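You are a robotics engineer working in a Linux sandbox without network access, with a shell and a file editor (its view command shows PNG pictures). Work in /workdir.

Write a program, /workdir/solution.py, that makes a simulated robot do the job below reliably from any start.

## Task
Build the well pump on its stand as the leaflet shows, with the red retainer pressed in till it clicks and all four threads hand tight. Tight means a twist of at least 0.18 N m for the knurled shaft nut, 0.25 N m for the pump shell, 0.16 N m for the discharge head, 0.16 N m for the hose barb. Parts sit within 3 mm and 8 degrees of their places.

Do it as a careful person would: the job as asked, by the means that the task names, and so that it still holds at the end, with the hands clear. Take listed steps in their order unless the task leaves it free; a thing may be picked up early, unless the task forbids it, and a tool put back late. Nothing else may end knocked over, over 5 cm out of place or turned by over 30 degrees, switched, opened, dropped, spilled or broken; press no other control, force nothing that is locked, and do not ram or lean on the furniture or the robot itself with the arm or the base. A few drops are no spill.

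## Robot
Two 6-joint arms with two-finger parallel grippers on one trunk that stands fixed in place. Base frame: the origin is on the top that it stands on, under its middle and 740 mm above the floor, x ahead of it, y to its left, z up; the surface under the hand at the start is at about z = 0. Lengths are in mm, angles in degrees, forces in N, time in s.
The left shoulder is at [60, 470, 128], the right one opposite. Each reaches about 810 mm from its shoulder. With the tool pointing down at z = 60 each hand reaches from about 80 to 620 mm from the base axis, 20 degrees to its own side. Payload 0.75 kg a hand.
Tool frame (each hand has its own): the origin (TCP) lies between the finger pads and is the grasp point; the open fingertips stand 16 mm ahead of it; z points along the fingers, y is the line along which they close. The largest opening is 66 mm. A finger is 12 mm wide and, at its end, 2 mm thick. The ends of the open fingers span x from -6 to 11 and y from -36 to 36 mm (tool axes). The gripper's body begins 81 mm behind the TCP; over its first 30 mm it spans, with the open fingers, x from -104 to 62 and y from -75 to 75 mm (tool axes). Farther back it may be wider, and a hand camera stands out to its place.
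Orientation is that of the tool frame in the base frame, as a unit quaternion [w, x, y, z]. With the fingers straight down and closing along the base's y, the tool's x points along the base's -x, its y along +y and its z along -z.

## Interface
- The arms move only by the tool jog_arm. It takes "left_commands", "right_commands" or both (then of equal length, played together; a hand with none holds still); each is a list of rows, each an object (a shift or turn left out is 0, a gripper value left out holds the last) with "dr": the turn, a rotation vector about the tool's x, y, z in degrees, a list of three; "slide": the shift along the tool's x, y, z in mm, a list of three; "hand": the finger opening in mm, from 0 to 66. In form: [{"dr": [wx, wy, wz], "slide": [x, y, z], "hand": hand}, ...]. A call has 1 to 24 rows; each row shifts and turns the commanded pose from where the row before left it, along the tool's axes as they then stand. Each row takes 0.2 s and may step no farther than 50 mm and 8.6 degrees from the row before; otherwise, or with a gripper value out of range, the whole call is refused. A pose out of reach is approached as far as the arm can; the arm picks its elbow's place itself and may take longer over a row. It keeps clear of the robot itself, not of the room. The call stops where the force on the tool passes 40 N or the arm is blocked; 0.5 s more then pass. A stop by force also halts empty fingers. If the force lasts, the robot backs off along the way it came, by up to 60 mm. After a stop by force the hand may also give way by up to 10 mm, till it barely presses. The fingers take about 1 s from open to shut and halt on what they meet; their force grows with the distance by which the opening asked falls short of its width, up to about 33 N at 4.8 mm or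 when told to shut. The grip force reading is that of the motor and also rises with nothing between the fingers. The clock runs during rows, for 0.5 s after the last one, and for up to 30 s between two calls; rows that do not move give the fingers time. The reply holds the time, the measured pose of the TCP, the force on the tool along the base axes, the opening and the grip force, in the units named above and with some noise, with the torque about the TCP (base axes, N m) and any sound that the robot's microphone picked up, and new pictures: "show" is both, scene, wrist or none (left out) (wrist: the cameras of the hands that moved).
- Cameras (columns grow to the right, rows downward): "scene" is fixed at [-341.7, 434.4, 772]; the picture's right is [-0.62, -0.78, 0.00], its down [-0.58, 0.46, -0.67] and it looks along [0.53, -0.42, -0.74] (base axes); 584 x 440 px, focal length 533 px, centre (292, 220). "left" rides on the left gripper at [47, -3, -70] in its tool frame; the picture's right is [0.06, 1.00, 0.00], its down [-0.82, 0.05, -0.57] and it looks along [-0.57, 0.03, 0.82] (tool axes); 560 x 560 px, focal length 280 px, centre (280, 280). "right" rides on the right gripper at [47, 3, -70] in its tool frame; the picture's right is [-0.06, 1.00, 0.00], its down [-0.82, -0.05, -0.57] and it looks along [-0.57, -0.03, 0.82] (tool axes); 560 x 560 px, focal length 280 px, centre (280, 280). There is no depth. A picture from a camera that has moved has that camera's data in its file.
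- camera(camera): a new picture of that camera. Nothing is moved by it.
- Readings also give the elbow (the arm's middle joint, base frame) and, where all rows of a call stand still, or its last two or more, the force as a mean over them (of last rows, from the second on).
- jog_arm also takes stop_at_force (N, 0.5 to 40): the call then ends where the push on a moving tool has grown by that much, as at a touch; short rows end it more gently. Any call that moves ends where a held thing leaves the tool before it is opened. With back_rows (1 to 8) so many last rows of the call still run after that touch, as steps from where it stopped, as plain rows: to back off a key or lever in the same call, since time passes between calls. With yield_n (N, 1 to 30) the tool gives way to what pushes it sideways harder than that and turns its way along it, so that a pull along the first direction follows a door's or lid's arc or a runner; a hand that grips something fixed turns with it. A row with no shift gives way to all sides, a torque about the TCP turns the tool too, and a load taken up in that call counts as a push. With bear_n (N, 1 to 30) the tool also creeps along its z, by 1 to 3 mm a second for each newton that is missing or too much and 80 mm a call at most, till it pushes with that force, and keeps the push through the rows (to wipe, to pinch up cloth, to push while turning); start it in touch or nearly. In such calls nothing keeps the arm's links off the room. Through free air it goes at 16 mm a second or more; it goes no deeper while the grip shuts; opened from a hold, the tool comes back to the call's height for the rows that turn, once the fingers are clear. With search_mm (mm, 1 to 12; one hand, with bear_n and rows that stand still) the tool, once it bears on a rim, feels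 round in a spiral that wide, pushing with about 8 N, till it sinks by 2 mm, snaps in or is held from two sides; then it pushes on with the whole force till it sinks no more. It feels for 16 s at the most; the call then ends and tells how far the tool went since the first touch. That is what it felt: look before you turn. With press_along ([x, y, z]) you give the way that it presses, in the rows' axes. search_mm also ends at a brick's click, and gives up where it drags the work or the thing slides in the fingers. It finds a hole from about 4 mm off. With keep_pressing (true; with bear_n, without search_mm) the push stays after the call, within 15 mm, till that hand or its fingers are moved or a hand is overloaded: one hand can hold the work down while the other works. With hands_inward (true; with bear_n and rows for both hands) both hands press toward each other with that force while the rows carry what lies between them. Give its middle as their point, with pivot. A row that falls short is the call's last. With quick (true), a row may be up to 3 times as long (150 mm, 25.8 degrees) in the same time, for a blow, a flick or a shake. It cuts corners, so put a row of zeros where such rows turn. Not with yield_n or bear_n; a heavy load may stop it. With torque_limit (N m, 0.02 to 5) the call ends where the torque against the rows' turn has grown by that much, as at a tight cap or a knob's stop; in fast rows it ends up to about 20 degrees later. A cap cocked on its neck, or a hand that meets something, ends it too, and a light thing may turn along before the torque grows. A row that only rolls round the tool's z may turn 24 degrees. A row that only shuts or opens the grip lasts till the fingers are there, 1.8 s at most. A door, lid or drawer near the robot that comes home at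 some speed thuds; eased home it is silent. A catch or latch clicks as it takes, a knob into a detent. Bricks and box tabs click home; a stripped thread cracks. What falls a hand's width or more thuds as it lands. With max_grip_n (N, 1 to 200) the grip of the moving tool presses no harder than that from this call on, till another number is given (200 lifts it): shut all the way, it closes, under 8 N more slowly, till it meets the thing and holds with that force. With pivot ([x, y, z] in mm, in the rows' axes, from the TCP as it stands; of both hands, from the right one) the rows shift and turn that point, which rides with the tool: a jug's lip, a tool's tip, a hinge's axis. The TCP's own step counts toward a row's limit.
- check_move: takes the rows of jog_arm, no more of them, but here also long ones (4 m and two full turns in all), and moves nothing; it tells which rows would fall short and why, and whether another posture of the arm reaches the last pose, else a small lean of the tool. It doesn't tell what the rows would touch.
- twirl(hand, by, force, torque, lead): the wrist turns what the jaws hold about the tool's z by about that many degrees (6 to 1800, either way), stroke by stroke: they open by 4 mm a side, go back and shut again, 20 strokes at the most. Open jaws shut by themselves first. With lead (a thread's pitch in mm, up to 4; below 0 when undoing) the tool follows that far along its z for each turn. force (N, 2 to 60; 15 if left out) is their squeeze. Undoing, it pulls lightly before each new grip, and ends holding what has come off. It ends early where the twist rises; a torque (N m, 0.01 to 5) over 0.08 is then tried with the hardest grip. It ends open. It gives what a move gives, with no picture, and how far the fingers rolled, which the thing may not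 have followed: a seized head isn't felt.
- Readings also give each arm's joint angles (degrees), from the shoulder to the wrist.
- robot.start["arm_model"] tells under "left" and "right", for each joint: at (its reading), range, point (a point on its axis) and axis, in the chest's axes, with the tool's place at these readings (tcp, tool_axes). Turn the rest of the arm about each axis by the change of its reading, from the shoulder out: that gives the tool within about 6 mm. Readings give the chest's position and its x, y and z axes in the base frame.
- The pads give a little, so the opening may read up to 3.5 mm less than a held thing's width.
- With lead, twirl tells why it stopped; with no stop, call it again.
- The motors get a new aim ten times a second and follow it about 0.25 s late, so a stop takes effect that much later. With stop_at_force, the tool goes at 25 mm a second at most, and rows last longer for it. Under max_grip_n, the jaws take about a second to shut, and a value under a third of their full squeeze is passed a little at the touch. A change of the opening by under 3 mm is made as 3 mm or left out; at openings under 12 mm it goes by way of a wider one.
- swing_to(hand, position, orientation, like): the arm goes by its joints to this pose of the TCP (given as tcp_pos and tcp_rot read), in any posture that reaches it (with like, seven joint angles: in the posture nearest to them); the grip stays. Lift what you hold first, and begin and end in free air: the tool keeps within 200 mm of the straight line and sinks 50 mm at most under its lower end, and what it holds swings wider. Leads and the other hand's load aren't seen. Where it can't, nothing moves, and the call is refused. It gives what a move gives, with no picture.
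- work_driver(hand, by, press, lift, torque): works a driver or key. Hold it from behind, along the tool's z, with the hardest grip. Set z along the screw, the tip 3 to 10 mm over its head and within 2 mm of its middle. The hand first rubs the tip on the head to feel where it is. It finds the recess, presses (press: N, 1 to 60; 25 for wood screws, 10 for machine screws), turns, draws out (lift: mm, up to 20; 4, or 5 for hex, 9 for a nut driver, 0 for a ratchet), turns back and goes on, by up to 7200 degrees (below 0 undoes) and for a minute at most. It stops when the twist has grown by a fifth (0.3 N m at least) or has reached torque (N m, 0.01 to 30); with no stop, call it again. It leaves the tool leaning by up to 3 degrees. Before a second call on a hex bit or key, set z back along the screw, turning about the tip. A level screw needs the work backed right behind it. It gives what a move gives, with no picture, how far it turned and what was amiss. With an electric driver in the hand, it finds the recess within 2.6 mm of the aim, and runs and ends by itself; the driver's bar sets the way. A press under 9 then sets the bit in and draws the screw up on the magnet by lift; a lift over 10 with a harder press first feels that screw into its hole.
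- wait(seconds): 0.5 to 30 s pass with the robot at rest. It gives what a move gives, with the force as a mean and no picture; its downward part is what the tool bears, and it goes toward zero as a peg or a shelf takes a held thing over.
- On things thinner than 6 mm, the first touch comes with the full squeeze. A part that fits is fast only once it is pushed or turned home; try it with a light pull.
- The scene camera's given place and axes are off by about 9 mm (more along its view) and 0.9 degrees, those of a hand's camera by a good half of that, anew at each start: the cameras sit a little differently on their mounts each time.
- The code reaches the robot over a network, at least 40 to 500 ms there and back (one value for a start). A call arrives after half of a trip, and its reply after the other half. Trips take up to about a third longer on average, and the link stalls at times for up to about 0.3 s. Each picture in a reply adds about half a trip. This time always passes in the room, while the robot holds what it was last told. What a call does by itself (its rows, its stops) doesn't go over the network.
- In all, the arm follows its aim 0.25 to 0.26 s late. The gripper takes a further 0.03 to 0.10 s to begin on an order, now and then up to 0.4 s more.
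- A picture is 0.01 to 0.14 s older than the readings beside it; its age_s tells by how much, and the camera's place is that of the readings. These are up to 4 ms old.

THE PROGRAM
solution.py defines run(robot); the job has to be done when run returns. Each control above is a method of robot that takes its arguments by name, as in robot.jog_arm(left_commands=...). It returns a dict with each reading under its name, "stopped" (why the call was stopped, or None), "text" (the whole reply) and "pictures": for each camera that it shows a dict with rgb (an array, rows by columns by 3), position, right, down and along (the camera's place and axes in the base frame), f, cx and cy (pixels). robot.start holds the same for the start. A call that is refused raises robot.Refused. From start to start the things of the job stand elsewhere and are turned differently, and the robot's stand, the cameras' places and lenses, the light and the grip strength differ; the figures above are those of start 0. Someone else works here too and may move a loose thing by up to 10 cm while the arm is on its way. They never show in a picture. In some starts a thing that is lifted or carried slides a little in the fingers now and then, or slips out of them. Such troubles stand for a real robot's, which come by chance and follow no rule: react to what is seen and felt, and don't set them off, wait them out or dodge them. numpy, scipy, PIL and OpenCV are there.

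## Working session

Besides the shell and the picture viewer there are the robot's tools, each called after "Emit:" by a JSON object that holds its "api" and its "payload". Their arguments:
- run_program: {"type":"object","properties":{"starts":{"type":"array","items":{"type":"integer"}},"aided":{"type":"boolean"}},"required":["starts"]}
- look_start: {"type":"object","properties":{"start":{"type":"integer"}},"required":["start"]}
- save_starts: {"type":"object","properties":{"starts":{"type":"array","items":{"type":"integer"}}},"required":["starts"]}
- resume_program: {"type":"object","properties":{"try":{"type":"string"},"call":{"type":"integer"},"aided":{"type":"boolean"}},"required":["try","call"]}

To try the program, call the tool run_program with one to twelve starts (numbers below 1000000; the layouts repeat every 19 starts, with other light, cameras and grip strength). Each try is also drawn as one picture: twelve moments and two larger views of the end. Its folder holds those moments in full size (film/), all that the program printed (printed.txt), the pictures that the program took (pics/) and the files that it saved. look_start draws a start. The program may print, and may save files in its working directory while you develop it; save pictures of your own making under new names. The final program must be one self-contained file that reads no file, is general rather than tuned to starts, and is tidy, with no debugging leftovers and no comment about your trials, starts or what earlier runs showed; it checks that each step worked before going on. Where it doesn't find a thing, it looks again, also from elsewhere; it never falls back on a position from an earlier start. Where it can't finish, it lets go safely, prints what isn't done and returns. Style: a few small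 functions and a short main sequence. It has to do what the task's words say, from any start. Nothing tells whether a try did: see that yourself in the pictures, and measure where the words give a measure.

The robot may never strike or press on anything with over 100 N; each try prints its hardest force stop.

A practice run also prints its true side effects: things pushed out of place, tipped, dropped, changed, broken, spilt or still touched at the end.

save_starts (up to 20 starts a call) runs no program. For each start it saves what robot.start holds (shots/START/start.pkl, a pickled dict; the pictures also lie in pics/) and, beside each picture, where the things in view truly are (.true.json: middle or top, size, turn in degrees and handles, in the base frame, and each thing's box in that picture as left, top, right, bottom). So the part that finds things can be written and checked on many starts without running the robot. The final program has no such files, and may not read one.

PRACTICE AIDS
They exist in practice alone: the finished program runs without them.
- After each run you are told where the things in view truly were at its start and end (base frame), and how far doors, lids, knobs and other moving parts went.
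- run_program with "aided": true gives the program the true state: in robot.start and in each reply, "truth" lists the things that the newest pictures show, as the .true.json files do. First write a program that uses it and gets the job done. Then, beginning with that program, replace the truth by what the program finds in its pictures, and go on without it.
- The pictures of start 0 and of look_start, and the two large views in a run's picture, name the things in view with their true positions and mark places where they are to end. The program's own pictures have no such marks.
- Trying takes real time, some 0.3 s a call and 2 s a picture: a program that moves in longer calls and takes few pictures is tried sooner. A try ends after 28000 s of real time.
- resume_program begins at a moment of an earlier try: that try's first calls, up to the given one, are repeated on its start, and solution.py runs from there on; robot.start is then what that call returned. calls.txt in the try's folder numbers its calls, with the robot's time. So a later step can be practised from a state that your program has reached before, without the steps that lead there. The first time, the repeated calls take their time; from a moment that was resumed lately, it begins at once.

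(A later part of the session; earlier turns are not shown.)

View /workdir/tmp/m.png

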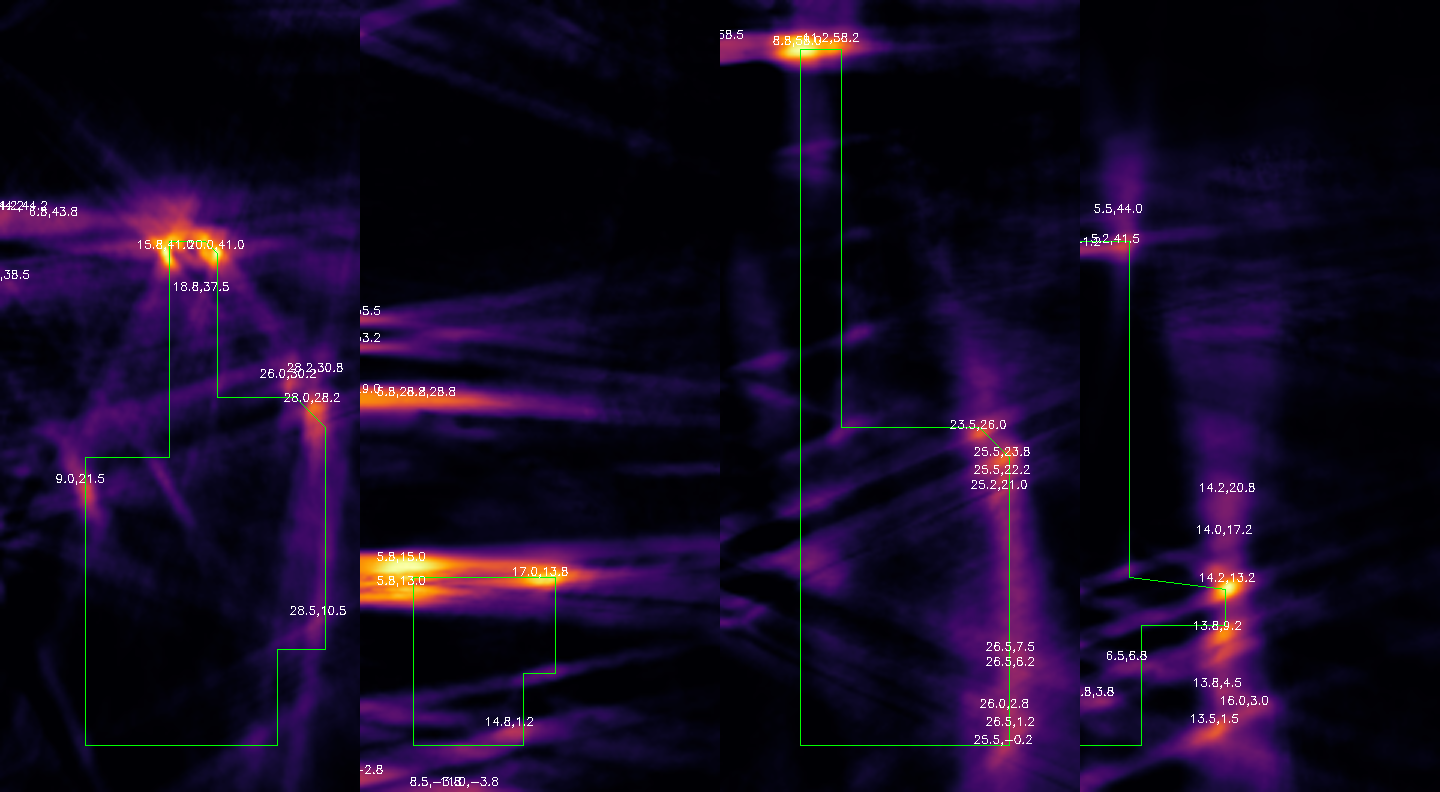

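```bash
cd /workdir && ls && wc -l src/*.py e4.py e6.py && cat build.py
```

```text
ba.py
bak
base0.py
build.py
cal.py
dev0.py
dump.py
dv.py
e1.py
e2.py
e3.py
e4.py
e5.py
e6.py
fit.py
fr.py
fr2.py
g2.py
g3.py
g4.py
geo.py
jt.py
jt2.py
jt3.py
kin.py
lib.py
mont.py
pics
runs
sfm.py
shots
solution.py
src
start0
t1.py
t2.py
t3.py
t4.py
t5.py
t6.py
tmp
tomo.py
   80 src/a_head.py
  170 src/b_arm.py
  179 src/c_view.py
   86 src/d_calib.py
   63 src/e_parts.py
   98 src/f_find.py
   81 src/g_plan.py
   80 src/h_bench.py
  151 src/i_hand.py
   52 src/z_dev.py
   68 e4.py
   39 e6.py
 1147 total
"""build.py [extra.py [RUNDIR checkpoint]] | final"""
import sys,glob,re,pickle,zlib,base64
def source(extra=None,final=False):
    s=''.join(open(f).read() for f in sorted(glob.glob('/workdir/src/[a-y]_*.py')))
    if final: return ''.join(l for l in s.splitlines(True) if not l.rstrip().endswith('#DBG'))
    s+=open('/workdir/src/z_dev.py').read()
    if extra and extra!='-': s+='\n'+open(extra).read()
    return s
if __name__=='__main__':
    a=sys.argv[1] if len(sys.argv)>1 else None
    s=source(final=True) if a=='final' else source(a)+'\nrun = logged(run)\n'
    if len(sys.argv)>3:
        d=[d for d in pickle.load(open(sys.argv[2]+'/data.pkl','rb')) if d[1]=='state' and d[2]==sys.argv[3]][-1]
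        s+='import zlib,base64\nRESUME=(%r,zlib.decompress(base64.b64decode(%r)))\n'%(d[2],base64.b64encode(zlib.compress(d[3])))
        print('resume at call',d[0])
    compile(s,'solution.py','exec');open('/workdir/solution.py','w').write(s);open('/workdir/lib.py','w').write(source())
```

```bash
cd /workdir && cat src/a_head.py src/b_arm.py src/c_view.py
```

```text
"""Builds the well pump on its stand.

Each arm first calibrates itself from its own pictures. Every part is then found and measured by fitting its
outline to the hand camera's pictures, picked, measured again in the fingers, and brought onto the pump's axis.
Lengths are in mm, angles in degrees; a pose is a 4 x 4 matrix in the base frame.
"""
import cv2
import numpy as np
from scipy.spatial.transform import Rotation

X, Y, Z = np.eye(3)


class Trouble(Exception):
    """A step did not work."""


# ---------------------------------------------------------------- poses

def turn(vector):
    """The pose that turns by a rotation vector."""
    T = np.eye(4)
    T[:3, :3] = cv2.Rodrigues(np.radians(np.asarray(vector, float)))[0]
    return T


def shift(vector):
    T = np.eye(4)
    T[:3, 3] = vector
    return T


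def pose(position, axes):
    T = shift(position)
    T[:3, :3] = Rotation.from_matrix(axes).as_matrix()
    return T


def inverse(T):
    return np.linalg.inv(T)


def apply(T, points):
    return np.asarray(points, float) @ T[:3, :3].T + T[:3, 3]


def turn_of(T):
    return Rotation.from_matrix(T[:3, :3]).as_rotvec(degrees=True)


def gap(A, B):
    """The shift and the turn, along the base axes, that lead from pose A to pose B."""
    return np.r_[B[:3, 3] - A[:3, 3], turn_of(B @ inverse(A))]


def nudged(T, step):
    """T shifted and turned about its own origin, along the base axes."""
    return shift(T[:3, 3] + step[:3]) @ turn(step[3:]) @ shift(-T[:3, 3]) @ T


def tool(position, yaw, pitch=0.0):
    """The tool pointing down, its camera facing the way of yaw, the fingers swung that way by pitch."""
    return shift(position) @ turn(Z * yaw) @ turn(Y * (180 - pitch))


def wrap(angle, period=360.0):
    return (angle + period / 2) % period - period / 2


def length(vector):
    return np.linalg.norm(vector, axis=-1)


def tilt_of(T):
    return np.degrees(np.arccos(np.clip(T[2, 2], -1, 1)))


def yaw_of(vector):
    return np.degrees(np.arctan2(vector[1], vector[0]))


# ---------------------------------------------------------------- arms

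STICTION = np.array([0.28, 0.45, 0.5, 0.16, 0.16, 0.3])   # how far each joint trails its command
FULL_OPEN = 66.0
STILL = {'slide': [0, 0, 0]}


class Arm:
    """One arm. Its true joint angles are the read ones plus offsets that calibrate() finds."""

    def __init__(self, robot, side):
        self.robot, self.side = robot, side
        self.sign = 1 if side == 'left' else -1
        model = robot.start['arm_model'][side]
        points = np.array(model['point'] + [model['tcp']]) + robot.start['chest position'][2] * Z
        self.shoulder = points[1]
        self.links = length(np.diff(points[[1, 3, 5, 7]], axis=0))
        self.offsets, self.mount_error = np.zeros(6), np.eye(4)
        self.lag = np.zeros(6)
        self.load = None    # the part in the fingers, its pose in the tool frame
        self.read(robot.start)
        self.command = self.angles - self.sag(self.angles)

    def chain(self, angles):
        """The poses of the elbow, the wrist and the tool."""
        upper, fore, hand = (shift(Z * link) for link in self.links)
        elbow = shift(self.shoulder) @ turn(Z * angles[0]) @ turn(Y * angles[1]) @ upper
        wrist = elbow @ turn(Y * angles[2]) @ fore
        return elbow, wrist, wrist @ turn(Z * angles[3]) @ turn(Y * angles[4]) @ turn(Z * angles[5]) @ hand

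    def forward(self, angles):
        return self.chain(angles)[2]

    def solve(self, T):
        """The joint angles for a tool pose, elbow up; beyond reach the arm is stretched."""
        upper, fore, hand = self.links
        wrist = T[:3, 3] - hand * T[:3, 2] - self.shoulder
        span = min(length(wrist), upper + fore - 0.01)
        bend = np.arccos((span ** 2 - upper ** 2 - fore ** 2) / (2 * upper * fore))
        lean = np.arctan2(length(wrist[:2]), wrist[2]) - np.arctan2(fore * np.sin(bend), upper + fore * np.cos(bend))
        arm = np.r_[yaw_of(wrist), np.degrees([lean, bend])]
        R = (turn(Z * arm[0]) @ turn(Y * (arm[1] + arm[2]))).T @ T
        return np.r_[arm, yaw_of(R[:, 2]), tilt_of(R), yaw_of([-R[2, 0], R[2, 1]])]

    @staticmethod
    def sag(angles):
        """How far the shoulder and the elbow give way under the arm's weight."""
        upper, fore = np.sin(np.radians([angles[1], angles[1] + angles[2]]))
        return np.array([0, 0.75 * upper + 0.55 * fore, 0.65 * fore, 0, 0, 0])

    def read(self, reply):
        w, x, y, z = reply[self.side + '_tcp_rot']
        read = pose(reply[self.side + '_tcp_pos'], Rotation.from_quat([x, y, z, w]).as_matrix())
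        self.angles = self.solve(read)
        self.width = reply[self.side + '_width']
        self.reply = reply

    @property
    def posture(self):
        return self.angles + self.offsets

    @property
    def pose(self):
        return self.forward(self.posture)

    def rows(self, path):
        """The rows for a path of true joint angles, each joint led ahead by what it trails."""
        rows, last = [], self.posture
        for angles in path:
            moving = abs(angles - last) > 0.04
            self.lag = np.where(moving, STICTION * np.sign(angles - last), self.lag)
            last = np.where(moving, angles, last)
            command = np.where(moving, angles - self.offsets - self.sag(angles - self.offsets) + self.lag, self.command)
            move = inverse(self.forward(self.command)) @ self.forward(command)
            rows.append({'slide': move[:3, 3].round(3).tolist(), 'dr': turn_of(move).round(4).tolist()})
            self.command = command
        return rows

    def jog(self, rows, touching=False, look=False, **options):
        """Plays rows. Returns False if they were cut short."""
        before = self.angles
        for first in range(0, len(rows), 24):
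            show = 'wrist' if look and first + 24 >= len(rows) else 'none'
            reply = self.robot.jog_arm(**{self.side + '_commands': rows[first:first + 24]}, show=show, **options)
            self.read(reply)
            if reply['stopped'] or 'out of reach' in reply['text']:
                dbg('CUT', self.side, [l for l in reply['text'].split('\n') if 'stopped' in l or 'reach' in l])  #DBG
                self.command, self.lag = self.angles, np.zeros(6)
                return False
        if not touching:
            slid = (self.angles - before) * np.sign(self.lag) > 0.15
            self.command = np.where(slid | (abs(self.angles - before) > 2),
                                    self.angles - self.sag(self.angles) + self.lag, self.command)
        return True

    def line(self, *poses, step=30.0):
        """Joint angles along straight lines through the poses."""
        path = []
        for start, end in zip((self.pose,) + poses, poses):
            way = gap(start, end)
            count = int(np.ceil(max(length(way[:3]) / step, length(way[3:]) / 6, 0.01)))
            path += [self.solve(nudged(start, way * (k + 1) / count)) for k in range(count)]
        return path

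    def sweep(self, end, start=None, fine=1):
        """Joint angles on the direct way to other joint angles."""
        start = self.posture if start is None else start
        probes = [self.forward(angles) for angles in np.linspace(start, end, 9)]
        steps = np.array([gap(a, b) for a, b in zip(probes, probes[1:])])
        count = int(np.ceil(8 * fine * max(length(steps[:, :3]).max() / 38, length(steps[:, 3:]).max() / 7, 0.01)))
        return list(np.linspace(start, end, count + 1)[1:])

    def follow(self, path, hand=None, rest=1, **options):
        rows = self.rows(path) + [STILL] * rest
        if hand is not None:
            rows[0] = dict(rows[0], hand=float(hand))
        return self.jog(rows, **options)

    def go(self, *poses, step=30.0, **options):
        return self.follow(self.line(*poses, step=step), **options)

    def swing(self, T, **options):
        return self.follow(self.sweep(self.solve(T)), **options)

    def trim(self, T, point=(0, 0, 0), tolerance=(1, 1, 4), tries=4):
        """Brings a point of the tool to where it is at T. Small steps are left to the wrist, which sticks least."""
        def miss(angles):
            there = self.forward(angles)
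            return np.r_[(apply(T, point) - apply(there, point)) / tolerance, gap(there, T)[3:] * 0.3]

        for _ in range(tries):
            angles = self.posture
            dbg('trim', miss(angles)[:3] * tolerance, gap(self.pose, T)[3:])  #DBG
            if length(miss(angles)[:3]) < 1:
                return
            J = np.array([miss(angles) - miss(angles + d) for d in np.eye(6)[3:]]).T
            angles[3:] += np.linalg.lstsq(J, miss(angles), rcond=None)[0]
            self.follow([angles if length(miss(angles)) < 0.8 else self.solve(T)])

    def settle(self):
        """Takes back the lead of the command, which would else draw the arm on when it is shaken."""
        command = self.angles - self.sag(self.angles)
        move = inverse(self.forward(self.command)) @ self.forward(command)
        self.command, self.lag = command, np.zeros(6)
        self.jog([{'slide': move[:3, 3].tolist(), 'dr': turn_of(move).tolist()}], True)

    def roll(self, angle, sink=0.0, step=23.5, **options):
        """Turns the last joint alone, while the tool goes ahead by sink."""
        count = int(abs(angle) / step) + 1
        self.command = self.solve(self.forward(self.command) @ shift(Z * sink) @ turn(Z * angle))
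        return self.jog([{'dr': [0, 0, angle / count], 'slide': [0, 0, sink / count]}] * count + [STILL] * 2, True, **options)

    def bear(self, force, seconds=2.0, **options):
        """Presses down with a force, giving way to the sides."""
        options = options or {'yield_n': 1}
        self.jog([STILL] * round(5 * seconds), True, bear_n=force, press_along=(-self.pose[2, :3]).tolist(), **options)
        self.command, self.lag = self.angles - self.sag(self.angles), np.zeros(6)

    def grip(self, opening, **options):
        return self.jog([{'hand': float(opening)}, STILL], **options)

    def shot(self):
        """The joint angles, the opening and the hand camera's picture of this moment."""
        if self.side not in self.reply.get('pictures', {}):
            self.reply = dict(self.reply, pictures=self.robot.camera(camera=self.side)['pictures'])
        return self.angles, self.width, self.reply['pictures'][self.side]

    def look(self):
        return View(self, *self.shot())

# ---------------------------------------------------------------- seeing

FAINT = 0.03    # the change of log colour per pixel at an edge that just counts


def camera_of(picture):
    return pose(picture['position'], np.array([picture['right'], picture['down'], picture['along']]).T)


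def finger_corners(width, side):
    """The corners of one finger in the tool frame."""
    return np.array([[3 + along * (5 + 0.3 * back), side * (width / 2 + 0.08 * back + out * 0.2 * back), 15.5 - back]
                     for back in (0, 72) for along in (-1, 1) for out in (0, 1)])


class View:
    """A hand camera's picture with the camera's true pose."""

    def __init__(self, arm, angles, width, picture):
        self.tool = arm.forward(angles + arm.offsets)
        self.camera = self.tool @ arm.mount_error @ inverse(arm.forward(angles)) @ camera_of(picture)
        self.eye, self.f = self.camera[:3, 3], picture['f']
        self.centre = np.array([picture['cx'], picture['cy']]) - 0.5
        self.rgb = picture['rgb']  #DBG
        red, green, blue = np.log(cv2.GaussianBlur(picture['rgb'].astype(np.float32), (0, 0), 0.7) + 40).transpose(2, 0, 1)
        self.colour = np.dstack([(red + green + blue) / 3, 2 * (red - green), 2 * (green - blue)])
        right, down = (cv2.Sobel(self.colour, -1, *order, ksize=1, scale=0.5) for order in ((1, 0), (0, 1)))
        doubled = np.dstack([(right ** 2 - down ** 2).sum(2), 2 * (right * down).sum(2)])
        strength = np.sqrt(length(doubled))[..., None] + 1e-6
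        self.edges = doubled / strength     # as long as the edge is strong, at twice the angle of its normal
        self.soft_edges = cv2.GaussianBlur(self.edges / (strength + FAINT), (0, 0), 1.2)
        self.clear = np.pad(np.ones(np.subtract(red.shape, 8), np.float32), 4)
        for side in (-1, 1):
            self.cover(apply(self.tool, finger_corners(width, side)))

    def cover(self, points):
        """Leaves out what lies behind a thing with these corners."""
        hull = cv2.convexHull(self.project(points).round().astype(np.int32))
        cv2.fillConvexPoly(self.clear, hull, 0)
        cv2.polylines(self.clear, [hull], True, 0, 7)

    def project(self, points):
        local = (points - self.eye) @ self.camera[:3, :3]
        return local[..., :2] / np.maximum(local[..., 2:], 1) * self.f + self.centre


def sample(image, pixels, kind=cv2.INTER_LINEAR):
    flat = np.clip(pixels, -9, 9999).astype(np.float32).reshape(-1, pixels.shape[-2], 2)
    return cv2.remap(image, flat, None, kind).reshape(pixels.shape[:-1] + image.shape[2:])


def edge_across(edges, normals):
    """How strongly the picture changes along the normals, and not across them."""
    x, y = normals[..., 0], normals[..., 1]
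    return edges[..., 0] * (x * x - y * y) + edges[..., 1] * (2 * x * y)


def circle(radius, height, count):
    angles = np.arange(count) * 2 * np.pi / count
    return np.c_[radius * np.cos(angles), radius * np.sin(angles), np.full(count, height)]


def segments(starts, ends, count):
    """Points on straight edges, each with its edge's direction."""
    ways = np.asarray(ends, float) - starts
    shares = (np.arange(count) + 1)[:, None, None] / (count + 1)
    return np.c_[(starts + shares * ways).reshape(-1, 3), np.tile(ways / length(ways)[:, None], (count, 1))]


def polygon(corners, count):
    return segments(corners, np.roll(corners, -1, axis=0), count)


class Wire:
    """A shape of nothing but edges."""

    def __init__(self, marks):
        self.marks = marks

    def outline(self, eye):
        return self.marks[:, :3], self.marks[:, 3:]


class Shape:
    """A solid of revolution about z, from closed profiles of (radius, height), with straight edges if it has any.

    Cores hide what lies behind them, but show no edges of their own.
    """

    def __init__(self, profiles, edges=np.zeros((0, 6)), cores=()):
        self.profiles = [np.array(profile, float) for profile in profiles]
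        corners = np.vstack(self.profiles)
        self.radius, self.height = corners.max(0)
        self.solid = np.zeros((int(4 * self.height) + 9, int(4 * self.radius) + 5), np.uint8)
        for profile in self.profiles + [np.array(core) for core in cores]:
            cv2.fillPoly(self.solid, [(4 * profile + (0, 4)).round().astype(np.int32)], 1)
        self.hull = np.vstack([circle(self.solid[int(4 * z) + 4].nonzero()[0].max(initial=0) / 4, z, 14)
                               for z in np.linspace(corners[:, 1].min() + 0.5, self.height - 0.5, int(self.height / 7) + 3)])
        self.solid = cv2.erode(self.solid, np.ones((3, 3), np.uint8))
        rings = np.vstack([circle(r, z, int(14 + 1.6 * r)) for r, z in np.unique(corners, axis=0) if r > 0])
        self.marks = np.vstack([np.c_[rings, np.cross(Z, rings) / length(rings[:, :2])[:, None]], edges])
        self.walls = np.array([(a[0], z) for profile in self.profiles for a, b in zip(profile, profile[1:])
                               if a[0] == b[0] > 0 and b[1] > a[1] for z in np.arange(a[1] + 1.5, b[1] - 1, 2)])

    def outline(self, eye):
        """The points of the edges and the contour that an eye at this place sees, with their directions."""
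        radius, height = self.walls.T
        half = np.arccos(np.minimum(radius / (length(eye[:2]) + 1e-9), 1))
        contour = [np.c_[radius * np.cos(a), radius * np.sin(a), height, np.tile(Z, (len(a), 1))][half > 0.1]
                   for a in (np.arctan2(eye[1], eye[0]) + half, np.arctan2(eye[1], eye[0]) - half)]
        marks = np.vstack([self.marks] + contour)
        sight = (eye - marks[:, :3]) / length(eye - marks[:, :3])[:, None]
        probes = marks[:, None, :3] + sight[:, None] * np.geomspace(1, 2 * self.radius + self.height, 70)[:, None]
        hidden = sample(self.solid, 4 * np.stack([length(probes[..., :2]), probes[..., 2] + 1], -1)).any(1)
        return marks[~hidden, :3], marks[~hidden, 3:]


def sightings(shape, T, views):
    """For each view that shows the shape at T: its edge points from T's origin, and their normals in the picture."""
    for view in views:
        points, directions = shape.outline(apply(inverse(T), view.eye))
        points, directions = points @ T[:3, :3].T, directions @ T[:3, :3].T
        pixels = view.project(points + T[:3, 3])
        along = view.project(points + T[:3, 3] + 0.1 * directions) - pixels
        seen = sample(view.clear, pixels[None])[0] > 0.9
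        if seen.sum() > 12:
            yield view, points[seen], (along[:, ::-1] * (1, -1) / (length(along)[:, None] + 1e-9))[seen]


def search(shape, T, views, spread, rounds=5, count=400):
    """The pose round about T at which the shape's edges lie best on those of the pictures."""
    chance = np.random.default_rng(0)
    for stage in range(rounds):
        seen = list(sightings(shape, T, views))
        if not seen:
            break
        middle = np.vstack([points for _, points, _ in seen]).mean(0)
        steps = chance.uniform(-1, 1, (count // (1 + stage), 6)) * spread * 0.55 ** stage
        steps[0] = 0
        turns = Rotation.from_rotvec(steps[:, 3:], degrees=True).as_matrix()
        steps[:, :3] += middle - turns @ middle
        score = 0
        for view, points, normals in seen:
            some = slice(0, None, 1 + len(points) // 90)
            pixels = view.project(points[some] @ turns.transpose(0, 2, 1) + (T[:3, 3] + steps[:, :3])[:, None])
            score += edge_across(sample(view.soft_edges, pixels), normals[some]).sum(1) * some.step
        T = nudged(T, steps[score.argmax()])
    return T


def refine(shape, T, views, spread):
    """Draws the shape's edges onto the nearest ones of the pictures; spread tells how far T may be off.

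    Returns the pose and the share of the edges that were found.
    """
    start, support = T, 0.0
    for reach in (3.0, 2.0, 1.5, 1.2, 1.0):
        offsets = np.linspace(-2, 2, 21) * reach
        normal = np.diag(np.maximum(spread, 1e-3) ** -2.0)
        pull, found = -normal @ gap(start, T), []
        for view, points, normals in sightings(shape, T, views):
            pixels = view.project(points + T[:3, 3])
            probes = pixels[:, None] + offsets[:, None] * normals[:, None]
            edge = edge_across(sample(view.edges, probes, cv2.INTER_CUBIC), normals[:, None])
            peaks = np.pad((edge[:, 1:-1] >= edge[:, :-2]) & (edge[:, 1:-1] > edge[:, 2:]), ((0, 0), (1, 1)))
            rank = peaks * np.tanh(edge / FAINT) / (1 + (offsets / reach) ** 2) ** 2
            best = np.clip(rank.argmax(1), 1, 19)
            low, top, high = (edge[np.arange(len(best)), best + k] for k in (-1, 0, 1))
            miss = offsets[best] + 0.1 * reach * np.clip((high - low) / np.maximum(2 * top - low - high, 1e-6), -1, 1)
            weight = np.maximum(rank.max(1), 0) / (2 * reach) ** 2
            moves = np.concatenate([np.broadcast_to(np.eye(3)[:, None], (3, len(points), 3)),
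                                    np.cross(np.eye(3)[:, None], points) * np.pi / 180])
            J = ((view.project(points + T[:3, 3] + 0.01 * moves) - pixels) * normals).sum(-1).T * 100
            normal, pull = normal + J.T @ (J * weight[:, None]), pull + J.T @ (weight * miss)
            found.append(rank.max(1))
        if found:
            T, support = nudged(T, np.linalg.solve(normal, pull)), np.concatenate(found).mean()
    return T, support
```

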